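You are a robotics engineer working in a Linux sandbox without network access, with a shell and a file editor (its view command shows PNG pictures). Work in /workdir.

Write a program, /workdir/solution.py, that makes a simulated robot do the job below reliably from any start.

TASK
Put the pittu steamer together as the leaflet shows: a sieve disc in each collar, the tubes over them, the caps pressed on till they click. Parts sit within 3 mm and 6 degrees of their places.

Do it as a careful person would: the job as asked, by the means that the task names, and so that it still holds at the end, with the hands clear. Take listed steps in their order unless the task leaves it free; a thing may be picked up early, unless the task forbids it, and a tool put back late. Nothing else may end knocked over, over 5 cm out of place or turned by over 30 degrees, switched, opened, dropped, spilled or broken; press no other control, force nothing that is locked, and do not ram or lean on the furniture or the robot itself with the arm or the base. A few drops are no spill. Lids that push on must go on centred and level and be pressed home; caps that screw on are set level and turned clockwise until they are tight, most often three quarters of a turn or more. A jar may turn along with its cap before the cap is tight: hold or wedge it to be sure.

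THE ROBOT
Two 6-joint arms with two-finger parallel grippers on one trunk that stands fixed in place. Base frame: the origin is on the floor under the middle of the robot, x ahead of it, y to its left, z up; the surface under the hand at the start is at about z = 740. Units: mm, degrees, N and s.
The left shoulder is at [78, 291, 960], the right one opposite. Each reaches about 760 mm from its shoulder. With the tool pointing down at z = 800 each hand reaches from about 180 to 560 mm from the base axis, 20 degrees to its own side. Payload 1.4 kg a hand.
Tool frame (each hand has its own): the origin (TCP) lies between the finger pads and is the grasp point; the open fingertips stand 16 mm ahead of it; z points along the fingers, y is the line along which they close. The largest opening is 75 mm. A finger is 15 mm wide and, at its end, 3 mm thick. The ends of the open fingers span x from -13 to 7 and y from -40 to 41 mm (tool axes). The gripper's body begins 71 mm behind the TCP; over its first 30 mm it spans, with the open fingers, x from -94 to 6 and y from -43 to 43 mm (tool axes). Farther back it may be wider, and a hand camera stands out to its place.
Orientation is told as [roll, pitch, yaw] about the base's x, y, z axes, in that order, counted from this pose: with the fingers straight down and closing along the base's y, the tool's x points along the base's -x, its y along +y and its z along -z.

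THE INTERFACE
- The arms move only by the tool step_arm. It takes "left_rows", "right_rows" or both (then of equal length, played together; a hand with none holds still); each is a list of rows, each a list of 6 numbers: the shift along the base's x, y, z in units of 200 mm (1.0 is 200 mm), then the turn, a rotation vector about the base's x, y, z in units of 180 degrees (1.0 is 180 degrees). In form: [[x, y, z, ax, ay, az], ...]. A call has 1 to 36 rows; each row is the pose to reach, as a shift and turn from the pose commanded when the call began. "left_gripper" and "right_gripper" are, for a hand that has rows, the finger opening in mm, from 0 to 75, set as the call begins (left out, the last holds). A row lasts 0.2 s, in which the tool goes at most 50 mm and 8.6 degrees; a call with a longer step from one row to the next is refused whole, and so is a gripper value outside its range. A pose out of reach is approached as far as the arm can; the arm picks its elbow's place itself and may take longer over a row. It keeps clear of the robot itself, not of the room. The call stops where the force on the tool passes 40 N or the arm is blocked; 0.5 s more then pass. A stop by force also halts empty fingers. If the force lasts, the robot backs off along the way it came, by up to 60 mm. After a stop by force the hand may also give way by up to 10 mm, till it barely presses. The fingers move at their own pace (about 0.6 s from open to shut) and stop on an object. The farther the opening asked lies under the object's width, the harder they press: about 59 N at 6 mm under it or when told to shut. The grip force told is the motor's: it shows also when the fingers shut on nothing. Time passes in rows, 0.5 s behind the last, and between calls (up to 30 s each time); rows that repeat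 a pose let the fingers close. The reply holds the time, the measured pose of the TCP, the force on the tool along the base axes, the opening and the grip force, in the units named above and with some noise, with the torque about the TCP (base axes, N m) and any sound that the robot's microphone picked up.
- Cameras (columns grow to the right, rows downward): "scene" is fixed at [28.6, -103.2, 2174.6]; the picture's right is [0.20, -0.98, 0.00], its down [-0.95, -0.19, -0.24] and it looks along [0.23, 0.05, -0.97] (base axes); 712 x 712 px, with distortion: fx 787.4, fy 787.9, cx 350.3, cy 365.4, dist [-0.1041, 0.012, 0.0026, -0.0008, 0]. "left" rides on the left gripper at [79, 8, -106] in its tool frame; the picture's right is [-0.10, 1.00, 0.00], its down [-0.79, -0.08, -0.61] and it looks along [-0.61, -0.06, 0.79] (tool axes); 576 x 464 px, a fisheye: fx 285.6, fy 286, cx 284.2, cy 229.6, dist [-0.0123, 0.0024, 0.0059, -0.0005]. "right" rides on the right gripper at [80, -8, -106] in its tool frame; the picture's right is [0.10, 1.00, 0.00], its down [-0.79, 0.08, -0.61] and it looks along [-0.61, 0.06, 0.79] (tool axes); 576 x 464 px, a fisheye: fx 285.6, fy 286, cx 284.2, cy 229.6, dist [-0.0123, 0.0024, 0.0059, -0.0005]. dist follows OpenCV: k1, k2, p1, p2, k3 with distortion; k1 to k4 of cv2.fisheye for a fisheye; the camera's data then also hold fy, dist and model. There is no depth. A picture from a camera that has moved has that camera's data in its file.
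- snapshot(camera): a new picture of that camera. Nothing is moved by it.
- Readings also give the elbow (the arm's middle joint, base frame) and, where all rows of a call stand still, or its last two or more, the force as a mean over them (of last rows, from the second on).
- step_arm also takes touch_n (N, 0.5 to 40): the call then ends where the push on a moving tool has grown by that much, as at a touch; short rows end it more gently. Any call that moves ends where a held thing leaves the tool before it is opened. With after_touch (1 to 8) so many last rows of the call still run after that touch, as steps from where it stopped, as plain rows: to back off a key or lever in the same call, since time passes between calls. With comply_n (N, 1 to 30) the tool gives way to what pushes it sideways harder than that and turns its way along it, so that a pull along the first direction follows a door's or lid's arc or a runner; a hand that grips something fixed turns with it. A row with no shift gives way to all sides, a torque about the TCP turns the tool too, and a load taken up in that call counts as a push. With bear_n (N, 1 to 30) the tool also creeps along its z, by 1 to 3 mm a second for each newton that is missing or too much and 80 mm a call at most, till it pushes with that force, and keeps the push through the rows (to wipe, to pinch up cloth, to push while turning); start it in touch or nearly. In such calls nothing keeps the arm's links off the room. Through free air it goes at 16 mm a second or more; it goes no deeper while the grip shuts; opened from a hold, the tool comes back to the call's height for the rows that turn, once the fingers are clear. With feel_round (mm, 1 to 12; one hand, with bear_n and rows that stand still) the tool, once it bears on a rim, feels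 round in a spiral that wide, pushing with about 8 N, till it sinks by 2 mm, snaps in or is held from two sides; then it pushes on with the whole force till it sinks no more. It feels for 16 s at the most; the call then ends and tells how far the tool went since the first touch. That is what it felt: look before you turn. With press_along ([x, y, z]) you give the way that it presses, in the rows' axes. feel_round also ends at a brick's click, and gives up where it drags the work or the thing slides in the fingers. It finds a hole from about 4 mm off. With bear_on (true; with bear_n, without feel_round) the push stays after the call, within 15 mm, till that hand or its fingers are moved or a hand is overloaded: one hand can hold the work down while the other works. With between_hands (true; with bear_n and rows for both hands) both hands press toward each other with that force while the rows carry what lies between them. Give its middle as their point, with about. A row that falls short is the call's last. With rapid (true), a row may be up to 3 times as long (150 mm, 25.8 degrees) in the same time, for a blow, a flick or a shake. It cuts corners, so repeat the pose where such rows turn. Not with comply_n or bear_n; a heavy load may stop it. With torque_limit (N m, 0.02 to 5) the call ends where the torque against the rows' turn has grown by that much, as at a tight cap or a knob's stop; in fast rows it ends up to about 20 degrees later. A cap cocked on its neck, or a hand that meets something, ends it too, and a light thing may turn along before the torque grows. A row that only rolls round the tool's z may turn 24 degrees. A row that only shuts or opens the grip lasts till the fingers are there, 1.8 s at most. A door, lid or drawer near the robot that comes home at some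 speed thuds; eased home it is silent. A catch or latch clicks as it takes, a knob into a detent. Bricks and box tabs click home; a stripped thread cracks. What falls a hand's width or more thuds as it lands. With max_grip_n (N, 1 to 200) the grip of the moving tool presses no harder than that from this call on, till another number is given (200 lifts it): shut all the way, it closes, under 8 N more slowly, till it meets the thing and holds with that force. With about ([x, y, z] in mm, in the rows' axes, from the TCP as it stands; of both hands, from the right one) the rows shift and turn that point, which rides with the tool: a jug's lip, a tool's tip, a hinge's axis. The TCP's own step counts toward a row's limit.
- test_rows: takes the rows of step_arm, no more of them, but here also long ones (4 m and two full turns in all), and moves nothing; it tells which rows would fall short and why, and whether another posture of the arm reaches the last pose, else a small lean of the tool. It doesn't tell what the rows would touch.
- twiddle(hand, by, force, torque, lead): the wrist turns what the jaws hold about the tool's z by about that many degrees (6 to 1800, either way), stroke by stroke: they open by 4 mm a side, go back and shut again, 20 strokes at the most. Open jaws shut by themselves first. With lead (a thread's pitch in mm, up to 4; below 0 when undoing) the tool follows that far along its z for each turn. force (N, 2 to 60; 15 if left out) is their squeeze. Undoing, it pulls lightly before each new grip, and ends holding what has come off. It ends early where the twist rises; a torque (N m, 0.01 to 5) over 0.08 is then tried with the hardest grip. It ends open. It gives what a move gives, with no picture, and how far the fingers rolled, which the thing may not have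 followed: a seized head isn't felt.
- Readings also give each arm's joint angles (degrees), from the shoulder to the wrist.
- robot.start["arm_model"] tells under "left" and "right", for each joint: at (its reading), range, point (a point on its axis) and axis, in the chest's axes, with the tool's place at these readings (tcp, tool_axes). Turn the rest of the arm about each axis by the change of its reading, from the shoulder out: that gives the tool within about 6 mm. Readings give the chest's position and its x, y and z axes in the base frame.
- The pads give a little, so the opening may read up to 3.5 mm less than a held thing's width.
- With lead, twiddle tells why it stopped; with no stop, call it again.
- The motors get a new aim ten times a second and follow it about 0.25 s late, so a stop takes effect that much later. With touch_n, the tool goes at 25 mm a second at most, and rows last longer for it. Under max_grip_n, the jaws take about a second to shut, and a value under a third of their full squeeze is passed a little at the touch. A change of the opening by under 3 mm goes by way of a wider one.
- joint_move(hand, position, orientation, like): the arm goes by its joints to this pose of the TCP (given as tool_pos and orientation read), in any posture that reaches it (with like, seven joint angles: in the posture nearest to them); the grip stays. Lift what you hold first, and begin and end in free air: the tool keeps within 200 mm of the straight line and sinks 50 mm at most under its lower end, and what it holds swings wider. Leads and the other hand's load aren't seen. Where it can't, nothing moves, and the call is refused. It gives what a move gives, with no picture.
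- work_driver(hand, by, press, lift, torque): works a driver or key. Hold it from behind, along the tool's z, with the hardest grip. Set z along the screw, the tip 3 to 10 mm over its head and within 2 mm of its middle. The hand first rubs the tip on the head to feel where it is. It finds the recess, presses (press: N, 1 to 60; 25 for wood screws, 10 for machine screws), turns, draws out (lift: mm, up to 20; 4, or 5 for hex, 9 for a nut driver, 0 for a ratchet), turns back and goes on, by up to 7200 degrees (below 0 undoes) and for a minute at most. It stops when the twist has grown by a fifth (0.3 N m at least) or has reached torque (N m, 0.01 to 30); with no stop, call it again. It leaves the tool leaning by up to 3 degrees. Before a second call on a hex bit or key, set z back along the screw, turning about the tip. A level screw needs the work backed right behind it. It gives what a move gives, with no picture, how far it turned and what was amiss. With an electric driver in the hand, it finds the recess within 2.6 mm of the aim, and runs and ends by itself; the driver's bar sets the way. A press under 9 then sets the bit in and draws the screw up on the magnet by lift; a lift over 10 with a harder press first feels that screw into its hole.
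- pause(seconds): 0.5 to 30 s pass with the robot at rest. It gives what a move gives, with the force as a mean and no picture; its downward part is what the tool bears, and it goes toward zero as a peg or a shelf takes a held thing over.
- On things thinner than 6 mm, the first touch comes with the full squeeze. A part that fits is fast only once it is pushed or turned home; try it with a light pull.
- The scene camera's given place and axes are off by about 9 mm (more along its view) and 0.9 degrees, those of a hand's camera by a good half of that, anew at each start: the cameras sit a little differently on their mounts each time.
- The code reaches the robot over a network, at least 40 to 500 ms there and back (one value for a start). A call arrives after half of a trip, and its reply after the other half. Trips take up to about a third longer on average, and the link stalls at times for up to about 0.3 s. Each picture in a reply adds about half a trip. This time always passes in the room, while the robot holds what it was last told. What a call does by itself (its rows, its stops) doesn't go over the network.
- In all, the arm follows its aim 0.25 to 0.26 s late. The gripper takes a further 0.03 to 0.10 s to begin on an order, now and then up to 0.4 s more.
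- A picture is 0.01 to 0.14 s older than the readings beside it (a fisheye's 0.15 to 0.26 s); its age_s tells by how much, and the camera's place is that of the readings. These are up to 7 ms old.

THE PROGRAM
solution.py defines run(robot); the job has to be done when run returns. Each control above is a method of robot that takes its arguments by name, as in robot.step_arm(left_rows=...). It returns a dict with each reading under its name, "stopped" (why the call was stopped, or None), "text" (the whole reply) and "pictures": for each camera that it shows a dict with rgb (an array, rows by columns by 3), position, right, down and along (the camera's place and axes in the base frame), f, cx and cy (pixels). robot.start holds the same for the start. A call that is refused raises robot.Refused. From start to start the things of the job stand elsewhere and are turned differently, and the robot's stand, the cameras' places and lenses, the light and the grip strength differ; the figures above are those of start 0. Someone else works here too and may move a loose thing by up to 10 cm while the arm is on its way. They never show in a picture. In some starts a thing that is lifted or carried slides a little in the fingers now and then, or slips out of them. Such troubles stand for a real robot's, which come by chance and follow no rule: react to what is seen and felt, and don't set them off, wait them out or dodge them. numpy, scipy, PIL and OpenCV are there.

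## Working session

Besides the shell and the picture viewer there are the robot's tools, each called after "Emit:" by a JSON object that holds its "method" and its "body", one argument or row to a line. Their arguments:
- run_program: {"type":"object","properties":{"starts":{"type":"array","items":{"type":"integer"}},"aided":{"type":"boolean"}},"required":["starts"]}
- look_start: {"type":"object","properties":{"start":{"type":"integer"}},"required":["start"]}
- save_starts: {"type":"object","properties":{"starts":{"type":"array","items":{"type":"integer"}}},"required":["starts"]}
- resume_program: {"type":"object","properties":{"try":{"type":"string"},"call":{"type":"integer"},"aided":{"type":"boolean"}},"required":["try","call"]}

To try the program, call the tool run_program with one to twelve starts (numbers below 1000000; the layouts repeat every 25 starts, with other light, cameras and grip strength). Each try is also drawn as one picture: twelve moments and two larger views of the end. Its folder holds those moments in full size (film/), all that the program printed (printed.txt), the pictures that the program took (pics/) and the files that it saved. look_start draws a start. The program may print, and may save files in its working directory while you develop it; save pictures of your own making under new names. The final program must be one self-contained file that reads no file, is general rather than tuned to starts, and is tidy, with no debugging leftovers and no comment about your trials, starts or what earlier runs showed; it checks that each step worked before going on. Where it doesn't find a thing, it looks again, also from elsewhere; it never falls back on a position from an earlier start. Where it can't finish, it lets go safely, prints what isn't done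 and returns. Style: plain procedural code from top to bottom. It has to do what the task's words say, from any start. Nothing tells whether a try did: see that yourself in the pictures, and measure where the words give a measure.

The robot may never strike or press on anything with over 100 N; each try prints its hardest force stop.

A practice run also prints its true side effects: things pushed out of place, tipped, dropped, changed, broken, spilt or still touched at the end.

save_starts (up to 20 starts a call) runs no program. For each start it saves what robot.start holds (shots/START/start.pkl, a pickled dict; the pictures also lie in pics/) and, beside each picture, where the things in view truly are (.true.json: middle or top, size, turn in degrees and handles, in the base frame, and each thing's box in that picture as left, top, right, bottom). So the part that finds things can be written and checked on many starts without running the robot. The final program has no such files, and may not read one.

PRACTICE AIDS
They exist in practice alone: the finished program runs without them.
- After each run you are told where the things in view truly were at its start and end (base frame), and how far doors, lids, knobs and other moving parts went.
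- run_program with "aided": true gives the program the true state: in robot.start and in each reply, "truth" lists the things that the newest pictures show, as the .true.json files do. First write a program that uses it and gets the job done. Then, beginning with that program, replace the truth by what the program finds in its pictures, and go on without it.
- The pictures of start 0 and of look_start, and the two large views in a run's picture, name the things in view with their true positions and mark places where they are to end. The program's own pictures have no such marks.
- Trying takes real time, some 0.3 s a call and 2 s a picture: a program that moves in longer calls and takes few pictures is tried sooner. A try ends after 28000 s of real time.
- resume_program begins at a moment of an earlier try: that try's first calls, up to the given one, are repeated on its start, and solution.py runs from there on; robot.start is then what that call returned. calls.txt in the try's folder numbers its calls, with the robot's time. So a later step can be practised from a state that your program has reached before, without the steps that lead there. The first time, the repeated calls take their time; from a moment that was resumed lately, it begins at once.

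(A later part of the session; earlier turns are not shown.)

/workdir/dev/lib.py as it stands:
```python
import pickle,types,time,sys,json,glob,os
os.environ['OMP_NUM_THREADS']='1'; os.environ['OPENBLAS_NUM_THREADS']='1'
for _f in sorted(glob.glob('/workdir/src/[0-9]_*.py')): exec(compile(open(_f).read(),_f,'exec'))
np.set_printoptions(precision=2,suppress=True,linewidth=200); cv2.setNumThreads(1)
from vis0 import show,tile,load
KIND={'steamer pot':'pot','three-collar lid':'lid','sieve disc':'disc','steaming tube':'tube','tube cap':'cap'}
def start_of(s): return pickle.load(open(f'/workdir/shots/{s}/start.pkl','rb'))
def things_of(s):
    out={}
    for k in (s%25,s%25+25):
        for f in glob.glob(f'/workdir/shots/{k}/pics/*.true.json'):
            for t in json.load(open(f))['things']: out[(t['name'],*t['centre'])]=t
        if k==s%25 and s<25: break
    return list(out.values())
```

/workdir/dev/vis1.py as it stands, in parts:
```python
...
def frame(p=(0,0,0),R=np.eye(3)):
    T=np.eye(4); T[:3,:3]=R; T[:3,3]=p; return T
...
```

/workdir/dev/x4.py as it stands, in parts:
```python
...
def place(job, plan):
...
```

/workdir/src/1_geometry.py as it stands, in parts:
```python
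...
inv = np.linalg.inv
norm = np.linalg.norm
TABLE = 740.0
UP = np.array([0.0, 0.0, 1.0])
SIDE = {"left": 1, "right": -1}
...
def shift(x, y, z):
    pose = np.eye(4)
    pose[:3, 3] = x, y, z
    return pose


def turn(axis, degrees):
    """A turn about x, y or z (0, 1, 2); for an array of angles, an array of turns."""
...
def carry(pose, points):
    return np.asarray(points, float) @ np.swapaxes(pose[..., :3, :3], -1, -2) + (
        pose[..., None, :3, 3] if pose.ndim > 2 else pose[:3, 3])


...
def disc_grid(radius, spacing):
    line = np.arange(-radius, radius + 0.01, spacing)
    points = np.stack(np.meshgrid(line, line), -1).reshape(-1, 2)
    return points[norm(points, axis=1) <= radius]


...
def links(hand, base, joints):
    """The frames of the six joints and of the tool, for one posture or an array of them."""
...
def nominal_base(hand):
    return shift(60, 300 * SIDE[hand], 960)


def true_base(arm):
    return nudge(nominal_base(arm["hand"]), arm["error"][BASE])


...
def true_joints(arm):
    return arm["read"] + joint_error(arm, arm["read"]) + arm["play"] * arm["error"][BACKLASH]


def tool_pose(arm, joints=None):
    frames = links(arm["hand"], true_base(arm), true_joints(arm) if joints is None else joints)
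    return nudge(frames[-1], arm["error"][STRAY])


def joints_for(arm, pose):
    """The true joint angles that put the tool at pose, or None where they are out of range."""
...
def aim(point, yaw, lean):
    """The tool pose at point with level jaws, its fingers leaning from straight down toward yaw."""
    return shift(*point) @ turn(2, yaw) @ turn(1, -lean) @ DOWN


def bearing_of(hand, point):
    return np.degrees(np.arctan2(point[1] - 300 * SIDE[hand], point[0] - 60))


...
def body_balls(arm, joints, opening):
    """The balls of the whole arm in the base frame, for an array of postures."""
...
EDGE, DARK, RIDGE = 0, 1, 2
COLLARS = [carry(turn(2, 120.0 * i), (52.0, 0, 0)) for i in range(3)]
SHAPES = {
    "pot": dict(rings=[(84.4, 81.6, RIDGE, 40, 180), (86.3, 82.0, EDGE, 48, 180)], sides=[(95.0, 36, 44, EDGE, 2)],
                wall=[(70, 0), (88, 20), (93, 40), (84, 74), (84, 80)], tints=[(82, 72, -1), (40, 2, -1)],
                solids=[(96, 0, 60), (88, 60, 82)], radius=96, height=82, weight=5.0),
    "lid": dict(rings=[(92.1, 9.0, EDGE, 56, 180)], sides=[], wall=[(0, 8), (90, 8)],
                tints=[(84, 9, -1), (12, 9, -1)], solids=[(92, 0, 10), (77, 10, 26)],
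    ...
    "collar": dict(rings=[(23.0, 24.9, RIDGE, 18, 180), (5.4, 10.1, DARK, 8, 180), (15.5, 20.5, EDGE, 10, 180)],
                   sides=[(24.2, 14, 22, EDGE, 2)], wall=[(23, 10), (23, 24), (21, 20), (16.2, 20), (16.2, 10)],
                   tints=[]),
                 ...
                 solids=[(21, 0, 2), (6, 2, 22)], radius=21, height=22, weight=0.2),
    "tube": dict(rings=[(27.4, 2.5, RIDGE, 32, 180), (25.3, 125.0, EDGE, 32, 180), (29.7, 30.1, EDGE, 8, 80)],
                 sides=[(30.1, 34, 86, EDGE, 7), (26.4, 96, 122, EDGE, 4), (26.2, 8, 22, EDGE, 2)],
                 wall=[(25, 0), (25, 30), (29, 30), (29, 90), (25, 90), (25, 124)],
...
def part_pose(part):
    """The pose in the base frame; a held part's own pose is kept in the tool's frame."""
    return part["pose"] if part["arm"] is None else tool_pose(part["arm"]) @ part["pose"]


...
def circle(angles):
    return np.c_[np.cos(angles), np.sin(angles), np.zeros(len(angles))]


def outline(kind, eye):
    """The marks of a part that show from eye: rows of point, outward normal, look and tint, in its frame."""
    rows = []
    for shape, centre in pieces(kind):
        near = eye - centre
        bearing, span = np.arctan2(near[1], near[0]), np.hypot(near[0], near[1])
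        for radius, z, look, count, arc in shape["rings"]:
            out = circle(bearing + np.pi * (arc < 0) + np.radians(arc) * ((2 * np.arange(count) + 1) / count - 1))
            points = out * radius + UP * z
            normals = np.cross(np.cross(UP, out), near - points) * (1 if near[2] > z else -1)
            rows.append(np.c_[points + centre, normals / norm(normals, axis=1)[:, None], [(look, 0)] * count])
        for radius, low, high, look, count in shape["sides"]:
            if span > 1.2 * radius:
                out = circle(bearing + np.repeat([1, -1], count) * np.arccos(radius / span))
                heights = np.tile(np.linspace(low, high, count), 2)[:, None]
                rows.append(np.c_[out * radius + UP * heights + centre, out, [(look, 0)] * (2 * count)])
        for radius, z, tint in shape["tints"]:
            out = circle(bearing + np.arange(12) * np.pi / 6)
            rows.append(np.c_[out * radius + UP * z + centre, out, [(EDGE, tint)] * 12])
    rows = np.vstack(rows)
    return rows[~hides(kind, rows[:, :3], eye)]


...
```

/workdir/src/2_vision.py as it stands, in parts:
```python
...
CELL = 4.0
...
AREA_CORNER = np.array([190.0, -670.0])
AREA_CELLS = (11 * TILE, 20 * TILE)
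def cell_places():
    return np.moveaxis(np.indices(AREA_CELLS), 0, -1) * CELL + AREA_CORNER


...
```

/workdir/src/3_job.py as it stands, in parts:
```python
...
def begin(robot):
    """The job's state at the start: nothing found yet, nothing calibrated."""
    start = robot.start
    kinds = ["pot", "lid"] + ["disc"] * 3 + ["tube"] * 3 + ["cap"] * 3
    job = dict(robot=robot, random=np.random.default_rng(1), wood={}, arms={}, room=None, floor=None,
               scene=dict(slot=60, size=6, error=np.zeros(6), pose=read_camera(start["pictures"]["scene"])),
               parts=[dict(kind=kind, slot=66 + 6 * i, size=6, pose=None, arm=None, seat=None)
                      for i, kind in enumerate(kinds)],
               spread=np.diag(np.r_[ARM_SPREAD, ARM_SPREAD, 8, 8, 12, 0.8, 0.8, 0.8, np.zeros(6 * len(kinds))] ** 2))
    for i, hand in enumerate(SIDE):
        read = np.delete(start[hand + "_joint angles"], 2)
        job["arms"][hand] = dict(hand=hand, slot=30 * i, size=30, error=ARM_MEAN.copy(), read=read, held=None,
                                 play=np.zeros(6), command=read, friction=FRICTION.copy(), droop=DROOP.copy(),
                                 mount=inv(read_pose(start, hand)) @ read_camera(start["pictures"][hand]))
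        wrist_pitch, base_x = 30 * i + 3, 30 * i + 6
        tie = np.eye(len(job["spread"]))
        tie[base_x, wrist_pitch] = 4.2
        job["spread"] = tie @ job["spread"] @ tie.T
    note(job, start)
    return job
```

```bash
cd /workdir && cp -r src src_v1 && python - <<'E'
p='src/1_geometry.py'; s=open(p).read()
s=s.replace('''    "tube": dict(rings=[(27.4, 2.5, RIDGE, 32, 180), (25.3, 125.0, EDGE, 32, 180), (29.7, 30.1, EDGE, 8, 80)],
''','''    "tube": dict(rings=[(27.4, 2.5, RIDGE, 32, 180), (25.3, 125.0, EDGE, 32, 180), (29.7, 30.2, EDGE, 8, 80),
                        (26.6, 90.2, EDGE, 6, 60)],
''')
s=s.replace('''        for radius, z, look, count, arc in shape["rings"]:
''','''        for radius, z, look, count, arc in shape["rings"]:
            if arc == 180 and 0 < near[2] - z < 0.3 * (span - radius):
                count, arc = count // 2, -80
''')
s=s.replace('''wall=[(23, 10), (23, 24), (21, 20), (16.2, 20), (16.2, 10)]''','''wall=[(23, 10), (23, 24), (21, 20), (16.2, 20), (16.2, 10)]''')
open(p,'w').write(s)
E
cat > src/5_planner.py <<'E'


# ---------------------------------------------------------------- keeping clear

REST = np.array([-12.0, -22.0, 105.0, 80.0, 90.0, 0.0])
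CLUTTER_HEIGHT = 270.0
TRUNK = ((175.0, 865.0), (130.0, 1000.0))
ROOMY = 30.0
TIGHT = 5.0


def known(job, kind=None):
    return [part for part in job["parts"] if part["pose"] is not None and kind in (None, part["kind"])]


def seated(job, kind=None):
    return [part for part in known(job, kind) if part["seat"] is not None]


def loose(job, kind=None):
    return [part for part in known(job, kind) if part["seat"] is None]


def skin(kind):
    """Points on the outside of a part, in its frame."""
    solids = SHAPES[kind]["solids"]
    floor = disc_grid(solids[0][0] - 5, 25)
    rings = [circle(np.linspace(0, 2 * np.pi, int(radius / 4) + 4, endpoint=False)) * radius + UP * z
             for radius, low, high in solids for z in np.linspace(low, high, int((high - low) / 30) + 2)]
    return np.vstack(rings + [np.c_[floor, np.zeros(len(floor))]])


def on_map(values, points):
    """The values of a map of the table under points."""
    cells = np.clip(np.round((points[..., :2] - AREA_CORNER) / CELL).astype(int), 0, np.array(AREA_CELLS) - 1)
    return values[cells[..., 0], cells[..., 1]]


def gaps_to(part, points):
    local = carry(inv(part_pose(part)), points)
    out, z = np.hypot(local[..., 0], local[..., 1]), local[..., 2]
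    return np.min([np.hypot(np.maximum(out - radius, 0), np.maximum(np.maximum(low - z, z - high), 0))
                   for radius, low, high in SHAPES[part["kind"]]["solids"]], axis=0)


def clearance(job, arm, postures, opening, load=None, skip=()):
    """The least gap between the arm with its load (kind, pose in the tool's frame) and all else, for each posture.

    The parts in skip are meant to be touched by the fingers and the load, and so is the table, by the load.
    """
    centres, radii = body_balls(arm, postures, opening)
    gaps = centres[..., 2] - TABLE - radii + 14 * (radii < 2)
    if load is not None:
        points = carry(links(arm["hand"], true_base(arm), postures)[-1] @ load[1], skin(load[0]))
        centres, radii = np.concatenate([centres, points], 1), np.r_[radii, np.zeros(points.shape[1])]
        gaps = np.c_[gaps, points[..., 2] - TABLE + (ROOMY if skip else 0)]
    for front, top in TRUNK:
        beside = np.hypot(np.maximum(centres[..., 0] - front, 0), np.maximum(centres[..., 2] - top, 0))
        gaps = np.minimum(gaps, np.where(radii < 40, beside - radii + 8, np.inf))
    above = np.maximum(centres[..., 2] - TABLE - CLUTTER_HEIGHT, 0)
    gaps = np.minimum(gaps, np.hypot(on_map(job["room"], centres), above) - radii)
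    for part in known(job):
        if part["arm"] is None:
            meant = ROOMY * (radii < 2) if any(part is other for other in skip) else 0
            gaps = np.minimum(gaps, gaps_to(part, centres) - radii + meant)
    for other in job["arms"].values():
        if other is not arm:
            balls, sizes = body_balls(other, true_joints(other)[None], other["opening"])
            for ball, size in zip(balls[0, sizes > 10][::2], sizes[sizes > 10][::2]):
                gaps = np.minimum(gaps, norm(centres - ball, axis=2) - radii - size - 40)
    return gaps.min(1)


def route(job, arm, goal, opening):
    """The postures by which to reach goal with room to spare, or None where there is no way."""
    nodes, load = [true_joints(arm), goal, REST], arm["held"] and (arm["held"]["kind"], arm["held"]["pose"])
    for end in nodes[:2]:
        pose = tool_pose(arm, end)
        inward = -circle(np.radians([bearing_of(arm["hand"], pose[:3, 3])]))[0]
        detours = [joints_for(arm, shift(*(inward * pull + UP * rise)) @ pose)
                   for rise in (0, 50, 110, 170, 230) for pull in (0, 70, 150) if rise or pull]
        nodes += [joints for joints in detours if joints is not None]
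    nodes = np.array(nodes)
    lengths = norm((nodes[:, None] - nodes) * (8, 8, 6, 4, 3, 1.5), axis=2)
    weights, checked = lengths + 60, np.zeros(lengths.shape, bool)
    while True:
        totals, before = dijkstra(weights, indices=0, return_predecessors=True)
        path = [1]
        while path[0]:
            path.insert(0, before[path[0]])
        legs = [(a, b) for a, b in zip(path, path[1:]) if not checked[a, b]]
        if not legs:
            log("  route", len(path) - 1, round(totals[1]), len(nodes), checked.sum() // 2, level=2)  #dev
            return nodes[path[1:]] if totals[1] < 1e6 else None
        for a, b in legs:
            postures = np.linspace(nodes[a], nodes[b], int(lengths[a, b] / 18) + 3)[1:-1]
            gaps = clearance(job, arm, postures, opening, load)
            crowding = np.mean(np.maximum(ROOMY + 10 - gaps, 0) ** 2) / 40
            weights[a, b] = weights[b, a] = 60 + lengths[a, b] * (1 + crowding) + 1e6 * (gaps.min() < 2)
            checked[a, b] = checked[b, a] = True


# ---------------------------------------------------------------- choosing grips and places
# out, z: where a part is gripped. ahead: how far that point lies beyond the TCP. width: the part's width there.
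# open: the opening round it. back: how far from the grip the empty hand waits. depth: how far it goes into its seat.
# reach: the farthest from a shoulder that the steamer should stand for this part.

GRIPS = {
    "pot": dict(out=84, z=75, ahead=6, width=4.0, open=40, back=50, depth=0, reach=600),
    "lid": dict(out=52, z=23, ahead=9, width=48.5, open=68, back=45, depth=8, reach=530),
    "disc": dict(out=0, z=16, ahead=9, width=10.5, open=30, back=45, depth=5, reach=510),
    "tube": dict(out=0, z=76, ahead=0, width=59.0, open=75, back=85, depth=16, reach=500),
    "cap": dict(out=0, z=26, ahead=7, width=18.2, open=40, back=40, depth=11, reach=470),
}
STEPS = {"lid": ("pot", [UP * 74]), "disc": ("lid", [centre + UP * 21 for centre in COLLARS]),
         "tube": ("lid", [centre + UP * 10 for centre in COLLARS]), "cap": ("tube", [UP * 114])}
LEANS = (0, 10, 18, 26, 33, 39, 45, 52, 60, 68)
SWINGS = (0, 20, -20, 40, -40, 65, -65)
LIFT = 28.0
AWKWARD = 70.0


def tool_at(kind, foot, yaw, lean, side):
    """The tool pose that holds a part standing at foot."""
    grip = GRIPS[kind]
    return (shift(*foot) @ turn(2, float(yaw)) @ aim((0, side * grip["out"], grip["z"]), 0.0, float(lean))
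            @ shift(0, 0, -grip["ahead"]))


def stack_of(part):
    """The part and all that it sits on."""
    return [] if part is None else [part] + stack_of(part["seat"] and part["seat"][0])


def seat_place(seat):
    """A seat is a part and a point in its frame, or None and a point on the table."""
    return np.array(seat[1]) if seat[0] is None else carry(seat[0]["pose"], seat[1])


def best_yaw(job, arm, kind, foot, lean, side, skip, yaws=None):
    """The least cost of holding a part at foot, lifting it there and drawing back, and the yaw that has it."""
    grip, bearing = GRIPS[kind], bearing_of(arm["hand"], foot)
    options = []
    for yaw in bearing + np.array(SWINGS) if yaws is None else yaws:
        pose, swing = tool_at(kind, foot, yaw, lean, side), abs((yaw - bearing + 180) % 360 - 180)
        ways = (pose, shift(0, 0, LIFT + grip["depth"]) @ pose,
                pose @ shift(0, 0, -grip["back"] / 2), pose @ shift(0, 0, -grip["back"]))
        postures = [joints_for(arm, way) for way in ways if swing < 70]
        if postures and all(joints is not None for joints in postures):
            options.append((yaw, swing, postures))
    if not options:
        return np.inf, None
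    yaws, swings, postures = map(np.array, zip(*options))
    load = kind, inv(tool_at(kind, (0, 0, 0), 0, lean, side))
    gaps = np.minimum(clearance(job, arm, postures[:, :2].reshape(-1, 6), grip["open"], load, skip),
                      clearance(job, arm, postures[:, 2:].reshape(-1, 6), grip["open"], None, skip)).reshape(-1, 2).min(1)
    costs = (0.15 * swings + 0.3 * abs(lean - 20) + np.maximum(62 - postures[..., 2].min(1), 0) ** 2 / 40
             + np.maximum(ROOMY - gaps, 0) ** 2 / 20 + np.where(gaps < TIGHT, np.inf, 0))
    return costs.min(), yaws[costs.argmin()]


def ways_to_grip(job, part):
    """Each way to grip a part, with its cost. The lid is gripped by a collar, across the line to its middle."""
    if part["arm"] is not None:
        return [dict(part["arm"]["plan"], cost=0.0)]
    ways, heading = [], np.degrees(np.arctan2(part["pose"][1, 0], part["pose"][0, 0]))
    for arm in job["arms"].values():
        for side in (1, -1) if GRIPS[part["kind"]]["out"] else (0,):
            for lean in LEANS:
                yaws = heading - 90 * side + np.array([0, 120, 240]) if part["kind"] == "lid" else None
                cost, yaw = best_yaw(job, arm, part["kind"], part["pose"][:3, 3], lean, side, stack_of(part), yaws)
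                cost += 25 * sum(failed == (arm["hand"], lean) for failed in part["failed"]) + 5 * len(part["failed"])
                ways.append(dict(cost=cost, part=part, arm=arm, side=side, lean=lean, pick_yaw=yaw))
    return sorted(ways, key=lambda way: way["cost"])


def plan_move(job, parts, seats):
    """The cheapest way to bring one of parts to one of seats, a list of (seat, its own cost), in one go."""
    best = dict(cost=np.inf)
    for part in parts:
        for way in ways_to_grip(job, part):
            for seat, extra in seats:
                if way["cost"] + extra < best["cost"]:
                    more, yaw = best_yaw(job, way["arm"], part["kind"], seat_place(seat), way["lean"], way["side"],
                                         [part] + stack_of(seat[0]) + seated(job, "disc"))
                    if way["cost"] + extra + more < best["cost"]:
                        best = dict(way, cost=way["cost"] + extra + more, strain=more, seat=seat, place_yaw=yaw)
    return best


def shoulder_near(part):
    return nominal_base("left" if part_pose(part)[1, 3] > 0 else "right")[:2, 3]


def free_seats(job, kind):
    """The seats that still wait for this kind of part; those farthest from the arm cost least."""
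    below, points = STEPS[kind]
    taken = [seat_place(part["seat"]) for part in seated(job, kind)]
    seats = [(parent, point) for parent in known(job, below) for point in points
             if all(norm(seat_place((parent, point)) - place) > 10 for place in taken)]
    shoulder = np.mean([shoulder_near(part) for part in loose(job, kind)], axis=0)
    spans = np.array([norm(seat_place(seat)[:2] - shoulder) for seat in seats])
    return list(zip(seats, (spans.max() - spans) * (0.6 if kind == "tube" else 0.1)))


def crowds(part, site):
    """Whether a loose part stands too near a site (or each of many) of the pot."""
    return norm(site - part_pose(part)[:2, 3], axis=-1) < SHAPES["pot"]["radius"] + SHAPES[part["kind"]]["radius"] + 12


def choose_site(job):
    """Where to build: in easy reach of the arms, with the fewest things to move first."""
    pot = known(job, "pot")[0]
    sites = np.vstack([pot["pose"][:2, 3], cell_places()[::2, ::2].reshape(-1, 2)])
    costs = np.where((on_map(job["floor"], sites) < 115) | (sites[:, 0] < 370), np.inf, 45.0)
    costs[0] = 0
    for part in loose(job):
        beyond = norm(sites - shoulder_near(part), axis=1) - GRIPS[part["kind"]]["reach"] + 30
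        costs += np.maximum(beyond, 0) ** 2 / (150 if part["kind"] == "lid" else 450)
        if part is not pot:
            costs[1:] += crowds(part, sites[1:]) * (300 if part["kind"] == "lid" else 22)
    return sites[costs.argmin()]


def free_spots(job, part, site):
    """Seats on the table with room round them, in easy reach and out of the steamer's way, with their costs."""
    spots, radius = cell_places()[::5, ::5].reshape(-1, 2), SHAPES[part["kind"]]["radius"]
    room = np.minimum(on_map(job["floor"], spots), norm(spots - site, axis=1) - 130) - radius
    for other in known(job):
        if other["arm"] is None:
            room = np.minimum(room, norm(spots - other["pose"][:2, 3], axis=1) - SHAPES[other["kind"]]["radius"] - radius)
    seats = []
    for hand in SIDE:
        shoulder = nominal_base(hand)[:2, 3]
        costs = (abs(norm(spots - shoulder, axis=1) - 430) / 10 + np.maximum(60 - room, 0) ** 2 / 60
                 + abs(spots[:, 1] - shoulder[1]) / 60 + np.maximum(norm(site - shoulder) - 450, 0) / 5)
        costs[room < 15] = np.inf
        for _ in range(6):
            best = costs.argmin()
            seats.append(((None, np.r_[spots[best], TABLE]), costs[best]))
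            costs[norm(spots - spots[best], axis=1) < 55] = np.inf
    return seats


def plan_next(job, kind):
    """The next move toward seating a part of this kind: making room, bringing things nearer, or the part itself."""
    pot, parts = known(job, "pot")[0], loose(job, kind)
    site = pot["pose"][:2, 3]
    if kind == "lid" and parts[0]["arm"] is None and pot["moves"] < 1:
        site = choose_site(job)
        if norm(site - pot["pose"][:2, 3]) > 1:
            plans = [plan_move(job, [part], free_spots(job, part, site))
                     for part in loose(job) if part is not pot and crowds(part, site)]
            plan = min(plans or [plan_move(job, [pot], [((None, np.r_[site, TABLE]), 0)])], key=lambda p: p["cost"])
            if plan["cost"] < np.inf:
                return plan
    plan = plan_move(job, [part for part in parts if part["arm"] is not None] or parts, free_seats(job, kind))
    if plan["cost"] == np.inf or plan["strain"] > AWKWARD:
        relays = [plan_move(job, [part], free_spots(job, part, site)) for part in parts if part["moves"] < 2]
        relay = min(relays + [dict(cost=np.inf)], key=lambda p: p["cost"])
        if relay["cost"] < np.inf:
            return relay
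    return plan
E
python - <<'E'
p='/workdir/src/3_job.py'; s=open(p).read()
s=s.replace("pose=None, arm=None, seat=None)","pose=None, arm=None, seat=None, moves=0, failed=[])")
s=s.replace("room=None, floor=None,","room=np.full(AREA_CELLS, np.inf),")
open(p,'w').write(s)
E
cat > dev/t16.py <<'E'
from lib import *
import lib
def log(*a,**k): pass
lib.log=log
def world(s):
    class R: pass
    r=R(); r.start=start_of(s); job=begin(r); P=cell_places(); clutter=np.zeros(AREA_CELLS,bool); xs=[]
    for t in things_of(s):
        if t['name'] in KIND:
            p=[p for p in job['parts'] if p['kind']==KIND[t['name']] and p['pose'] is None]
            if p: p[0].update(pose=shift(*t['centre'][:2],TABLE)@turn(2,t['yaw']+90.),trust=2); xs.append(t['centre'][0]-t['size'][0]/2)
    pot=known(job,'pot')[0]['pose'][:2,3]
    far=max([p['pose'][0,3]+SHAPES[p['kind']]['radius'] for p in known(job) if abs(p['pose'][1,3]-pot[1])<230])
    clutter|=(P[...,0]>far+35)&(abs(P[...,1]-pot[1])<200); clutter|=(P[...,1]<-560)|(P[...,1]>560)
    job['room']=ndimage.distance_transform_edt(~clutter)*CELL; job['floor']=np.minimum(job['room'],P[...,0]-(min(xs)-15))
    for arm in job['arms'].values(): arm['read']=REST.copy()
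    return job
def sim(s):
    job=world(s); out=[f"{s}: pot {known(job,'pot')[0]['pose'][:2,3].round()} n={len(known(job))}"]; t=time.time()
    for n in range(25):
        kind=next((k for k in STEPS if loose(job,k)),None)
        if kind is None: break
        p=plan_next(job,kind)
        if p['cost']==np.inf: out.append('STUCK '+kind); break
        part=p['part']; place=seat_place(p['seat'])
        q=joints_for(p['arm'],tool_at(part['kind'],place,p['place_yaw'],p['lean'],p['side']))
        out.append(f"{part['kind']}{'' if p['seat'][0] is not None else '>%d,%d'%tuple(place[:2])} {p['arm']['hand'][0]}{p['lean']} {p['cost']-p['strain']:.0f}+{p['strain']:.0f}"+(f" J{q[2]:.0f}" if q[2]<60 else ''))
        part['pose']=shift(*place)@turn(2,p['place_yaw']-p['pick_yaw'])@shift(*-part['pose'][:3,3])@part['pose']
        part['seat']=p['seat'] if p['seat'][0] is not None else None; part['moves']+=1
    print(' | '.join(out),f'{time.time()-t:.0f}s',flush=True)
if __name__=='__main__':
    from multiprocessing import Pool
    Pool(2).map(sim,[int(a) for a in sys.argv[1:]] or range(25),1)
E
cd dev && time python t16.py | sort -n
```

```text
0: pot [484.  94.] n=11 | disc>490,-290 r18 7+6 | pot>374,18 l18 1+16 | STUCK lid 3s
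1: pot [533. -38.] n=11 | pot>414,-46 r26 3+8 | lid l18 2+1 | disc l26 8+2 | disc l18 6+1 | disc l33 16+4 | tube r18 6+1 | tube l33 17+4 | tube r45 15+10 | cap r26 2+2 | cap r26 2+2 | cap r18 1+1 8s
2: pot [543.   6.] n=11 | pot>406,-22 l26 5+14 | lid l18 4+1 | disc l26 8+2 | disc l18 6+1 | disc l26 8+2 | tube r26 11+2 | tube r18 6+7 | tube r60 15+21 | cap r18 5+1 | cap l33 12+4 | cap r18 19+1 7s
3: pot [504. -51.] n=11 | pot>414,18 r18 1+8 | lid l18 6+1 | disc r18 6+1 | disc l18 6+1 | disc r26 25+2 | tube r26 11+6 | tube r18 6+7 | tube r26 11+12 | cap r26 9+2 | cap l45 9+8 | cap r26 11+2 11s
4: pot [541. -10.] n=11 | cap>470,-430 r18 3+1 | pot>398,-38 l26 5+9 | lid l18 4+1 | disc l26 8+2 | disc l18 6+1 | disc l33 14+4 | tube r18 6+2 | tube r33 15+7 | tube r26 15+16 | cap r26 2+3 | cap r18 1+1 | cap r18 15+1 10s
5: pot [495. -75.] n=11 | pot>438,-46 r18 1+15 | lid l18 4+3 J59 | disc r26 8+2 | disc l39 22+6 | disc l45 26+8 | tube r18 6+6 J60 | tube r26 11+10 | tube r39 16+9 | cap r33 4+4 | cap r26 5+2 | cap r18 1+1 9s
6: pot [540. -28.] n=11 | pot>454,-46 r26 4+7 | lid l26 6+2 | disc l26 12+2 | disc l33 10+4 | disc l39 13+6 | tube r26 11+2 | tube r26 14+12 | tube r39 16+9 | cap r26 5+4 | cap r33 4+4 | cap r18 1+1 8s
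7: pot [618. -44.] n=11 | cap>450,-470 r18 17+1 | pot>486,-22 r33 10+11 | lid l33 7+4 | disc l26 12+2 | disc l18 15+1 | disc l39 14+6 | tube r39 16+6 | tube r45 15+11 | tube r68 36+21 | cap r26 11+2 | cap r33 10+4 | cap r45 8+8 7s
8: pot [512. -11.] n=11 | pot>382,-22 r26 2+13 | lid l18 3+1 | disc l18 6+1 | disc l18 9+1 | disc r18 9+1 | tube r18 6+1 | tube r33 15+14 | tube r39 16+7 | cap r26 2+2 | cap r18 4+4 | cap r33 20+4 9s
9: pot [609. -66.] n=11 | cap>550,-350 r18 13+1 | pot>462,-62 r33 7+15 | lid l26 7+2 | disc l26 12+3 | disc l18 15+1 | disc l39 16+6 | tube r26 11+2 | tube r45 16+15 | tube r60 15+15 | cap r26 5+3 | cap r33 4+4 | cap r18 1+1 7s
10: pot [558.  19.] n=11 | cap>470,-450 r18 6+1 | disc>470,430 l18 17+6 | pot>430,-30 l26 5+4 | lid l18 3+1 | disc l26 8+3 | disc l18 6+1 | disc r26 14+2 | tube r26 11+2 | tube r26 12+10 | tube r45 15+11 | cap r26 4+2 | cap r33 4+4 | cap r18 6+1 10s
11: pot [552.  19.] n=11 | tube>490,-330 r18 19+1 | pot>446,-22 l26 5+15 | lid l18 5+9 | disc l18 10+2 | disc l26 8+4 J59 | disc l18 9+1 | tube r26 11+6 | tube r18 6+8 | tube l26 16+13 | cap r26 8+2 | cap r45 8+8 | cap r45 11+8 9s
12: pot [465. -69.] n=11 | lid l26 6+4 J60 | disc r18 6+1 | disc r26 8+2 | disc l18 6+1 | tube r26 11+3 | tube r26 12+8 | tube r45 15+14 | cap r33 4+5 | cap r26 2+2 | cap r18 4+1 7s
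13: pot [422. -32.] n=11 | lid l18 3+1 | disc l18 7+1 | disc r26 8+2 | disc l45 15+8 | tube r26 11+2 | tube r18 6+7 | tube r33 15+12 | cap r33 4+4 | cap r18 1+1 | cap r33 8+4 6s
14: pot [629.  14.] n=11 | cap>470,-470 r18 22+1 | pot>510,-30 l39 11+14 | lid l33 7+4 | disc r26 11+2 | disc l33 10+4 | disc l26 8+2 | tube r39 16+6 | tube r45 15+12 | tube r68 18+20 | cap r26 11+4 | cap r33 10+6 | cap r45 16+8 8s
15: pot [541.  59.] n=11 | cap>490,-350 r18 6+1 | pot>406,18 l26 2+9 | lid l18 3+1 | disc l18 6+1 | disc l18 6+1 | disc l18 6+1 | tube r26 11+2 | tube r26 11+14 | tube r45 15+9 | cap r33 4+4 | cap r33 4+4 | cap r33 14+4 8s
16: pot [ 502. -120.] n=11 | disc>470,-430 r18 15+6 | pot>414,-46 r18 1+14 | lid l18 17+8 | disc r18 6+1 | disc l18 6+1 | disc l39 18+6 | tube r18 9+4 | tube r18 13+7 | STUCK tube 7s
17: pot [489. -82.] n=11 | pot>398,-38 r18 1+1 | STUCK lid 1s
18: pot [625. -85.] n=11 | cap>490,370 l18 15+1 | cap>430,470 l26 17+2 | disc>410,210 l18 22+6 | pot>446,2 r33 7+4 | lid l18 3+1 | disc r26 8+2 | disc l18 6+1 | disc l18 6+1 | tube r26 11+6 | tube r26 12+11 | tube r68 16+18 | cap r18 8+2 | cap l39 6+6 | cap l18 1+2 10s
19: pot [ 553. -152.] n=11 | disc>490,290 l18 13+6 | disc>470,430 l18 15+6 | pot>406,-38 r18 2+15 | lid l18 24+1 | disc l26 8+2 | disc l18 6+1 | disc l18 6+1 | tube r18 7+1 | tube r33 16+14 | tube r45 16+9 | cap r26 2+2 | cap r26 5+2 | cap r45 35+8 11s
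20: pot [597.  69.] n=11 | disc>470,-450 r18 16+6 | pot>462,-30 l26 8+4 | lid l26 6+2 | disc r26 8+2 | disc l26 8+2 | disc l18 9+1 | tube r26 11+5 | tube r45 15+15 | tube r33 29+9 | cap r33 7+4 | cap r18 10+1 | cap r33 4+7 8s
21: pot [555.  62.] n=11 | disc>490,-350 r18 8+6 | pot>406,-6 l26 4+2 | lid l18 5+1 | disc r18 6+1 | disc l18 6+1 | disc l18 6+1 | tube r18 6+4 | tube r26 15+14 | tube r60 19+17 | cap l18 6+1 | cap r26 2+5 | cap r18 5+1 7s
22: pot [571. -41.] n=11 | disc>470,-430 r18 15+6 | pot>470,-46 r26 5+12 | lid l26 7+2 | disc r18 6+1 | disc l26 8+2 | disc l39 18+6 | tube r33 15+4 | tube r39 16+9 | STUCK tube 6s
23: pot [515.  66.] n=11 | disc>490,-270 r18 10+6 | pot>390,18 l18 2+9 | lid l18 4+1 | disc r18 6+1 | disc l18 6+1 | disc l18 9+1 | tube r18 6+5 | tube r18 6+21 | tube r45 15+8 | cap r26 3+3 | cap r26 2+6 | cap r26 13+2 8s
24: pot [576. -57.] n=11 | disc>470,430 l18 17+6 | pot>438,-14 r26 5+15 | lid l18 4+1 | disc l26 8+2 | disc l18 6+1 | disc l26 12+2 | tube r26 11+2 | tube r26 11+10 | tube r60 14+16 | cap r33 4+4 | cap r18 8+1 | cap r33 21+4 9s
real	1m40.239s
user	3m12.580s
sys	0m0.325s
```

```bash
cd /workdir/dev && sed -i 's/abs(p\[.pose.\]\[1,3\]-pot\[1\])<230/abs(p["pose"][1,3]-pot[1])<200+SHAPES[p["kind"]]["radius"]/' t16.py && python - <<'E'
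s=open('t16.py').read()
s=s.replace("out.append('STUCK '+kind); break","out.append('STUCK '+kind+str([(q['pose'][:2,3].round(),[(w['arm']['hand'][0],w['lean'],round(w['cost'],0) if w['cost']<1e9 else None) for w in ways_to_grip(job,q)[:4]]) for q in loose(job,kind)])); break")
open('t16.py','w').write(s)
E
python t16.py 0 17 16 22; python - <<'E'
import sys; sys.path.insert(0,'/workdir/dev')
from lib import *
for s in range(25):
    print(s,[(t['centre'][:2],round(np.hypot(t['centre'][0]-60,abs(t['centre'][1])-300))) for t in things_of(s) if t['name'] in KIND and np.hypot(t['centre'][0]-60,abs(t['centre'][1])-300)>660], end='; ')
E
```

```text
17: pot [489. -82.] n=11 | pot>398,-38 r18 1+1 | lid l18 5+1 | disc l26 8+2 | disc l18 6+1 | disc l18 6+1 | tube r18 6+1 | tube r18 6+19 | tube r45 15+8 | cap r26 2+2 | cap r26 2+2 | cap r18 1+1 6s
0: pot [484.  94.] n=11 | disc>490,-290 r18 7+6 | pot>374,18 l18 1+16 | lid l26 4+2 | disc l18 6+1 | disc r18 6+1 | disc r26 9+2 | tube r26 11+2 | tube r18 6+7 | tube r18 6+18 | cap r33 4+4 | cap r18 11+1 | cap r33 20+4 8s
16: pot [ 502. -120.] n=11 | disc>470,-430 r18 15+6 | pot>414,-46 r18 1+14 | lid l18 17+8 | disc r18 6+1 | disc l18 6+1 | disc l39 18+6 | tube r18 9+4 | tube r18 13+7 | STUCK tube[(array([ 535., -534.]), [('l', 0, None), ('l', 10, None), ('l', 18, None), ('l', 26, None)])] 7s
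22: pot [571. -41.] n=11 | disc>470,-430 r18 15+6 | pot>470,-46 r26 5+12 | lid l26 7+2 | disc r18 6+1 | disc l26 8+2 | disc l39 18+6 | tube r33 15+4 | tube r39 16+9 | STUCK tube[(array([ 807., -377.]), [('l', 0, None), ('l', 10, None), ('l', 18, None), ('l', 26, None)])] 6s
0 []; 1 []; 2 [([739.0, -294.0], 679)]; 3 []; 4 []; 5 []; 6 []; 7 [([791.0, -380.0], 735)]; 8 []; 9 [([744.0, -340.0], 685)]; 10 []; 11 []; 12 []; 13 []; 14 [([775.0, -295.0], 715)]; 15 []; 16 []; 17 []; 18 [([762.0, -379.0], 706)]; 19 []; 20 []; 21 [([754.0, -251.0], 696)]; 22 [([807.0, -377.0], 751)]; 23 []; 24 [([730.0, -357.0], 672)]; 
```

```bash
cd /workdir/dev && cat > t17.py <<'E'
from t16 import *
job=world(22); arm=job['arms']['right']
far=max(known(job,'tube'),key=lambda p:p['pose'][0,3])
for p in known(job,'tube'):
    if p is not far: p['pose']=None
for lean in (52,60,68,75,82):
    foot=far['pose'][:3,3]; pose=tool_at('tube',foot,bearing_of('right',foot),lean,0)
    Q=[joints_for(arm,w) for w in (pose,shift(0,0,44)@pose,pose@shift(0,0,-42),pose@shift(0,0,-85))]
    print(lean,Q, [clearance(job,arm,q[None],75,None,[far]) for q in Q if q is not None])
print([(p['kind'],p['pose'][:2,3]) for p in known(job)])
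E
python t17.py
```

```text
52 [None, None, None, array([-5.9, 71.4, 33.2, 24.5, 90.1, -0.1])] [array([64.4])]
60 [None, None, array([-5.9, 77.6, 33.4, 10.1, 90.1, -0.1]), array([-5.9, 61.4, 60.7, -0.9, 90.1, -0.1])] [array([41.2]), array([55.8])]
68 [None, None, array([ -5.9,  71.2,  54. , -12.1,  90. ,  -0.1]), array([ -5.9,  59.1,  74.6, -20.6,  90. ,  -0.1])] [array([35.9]), array([26.8])]
75 [array([ -5.9,  87.5,  30.4, -11.7,  90. ,  -0.1]), array([-5.9, 81.4, 32.6, -7.9, 90. , -0.1]), array([ -5.9,  70.7,  62.9, -27.4,  90. ,  -0.1]), array([ -5.9,  60.3,  82. , -36.1,  90. ,  -0.1])] [array([9.2]), array([39.6]), array([20.]), array([3.9])]
82 [array([ -5.9,  86. ,  40.1, -26.9,  90. ,  -0.1]), array([ -5.9,  79.2,  43.7, -23.8,  90. ,  -0.1]), array([ -5.9,  72.6,  67.4, -40.9,  90. ,  -0.1]), array([ -5.9,  63.7,  85.8, -50.4,  90. ,  -0.1])] [array([-5.7]), array([38.3]), array([0.1]), array([-6.9])]
[('pot', array([571., -41.])), ('lid', array([583., 260.])), ('disc', array([425.,  79.])), ('disc', array([384., -25.])), ('disc', array([404., 332.])), ('tube', array([ 807., -377.])), ('cap', array([ 406., -176.])), ('cap', array([ 580., -372.])), ('cap', array([ 396., -313.]))]
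```

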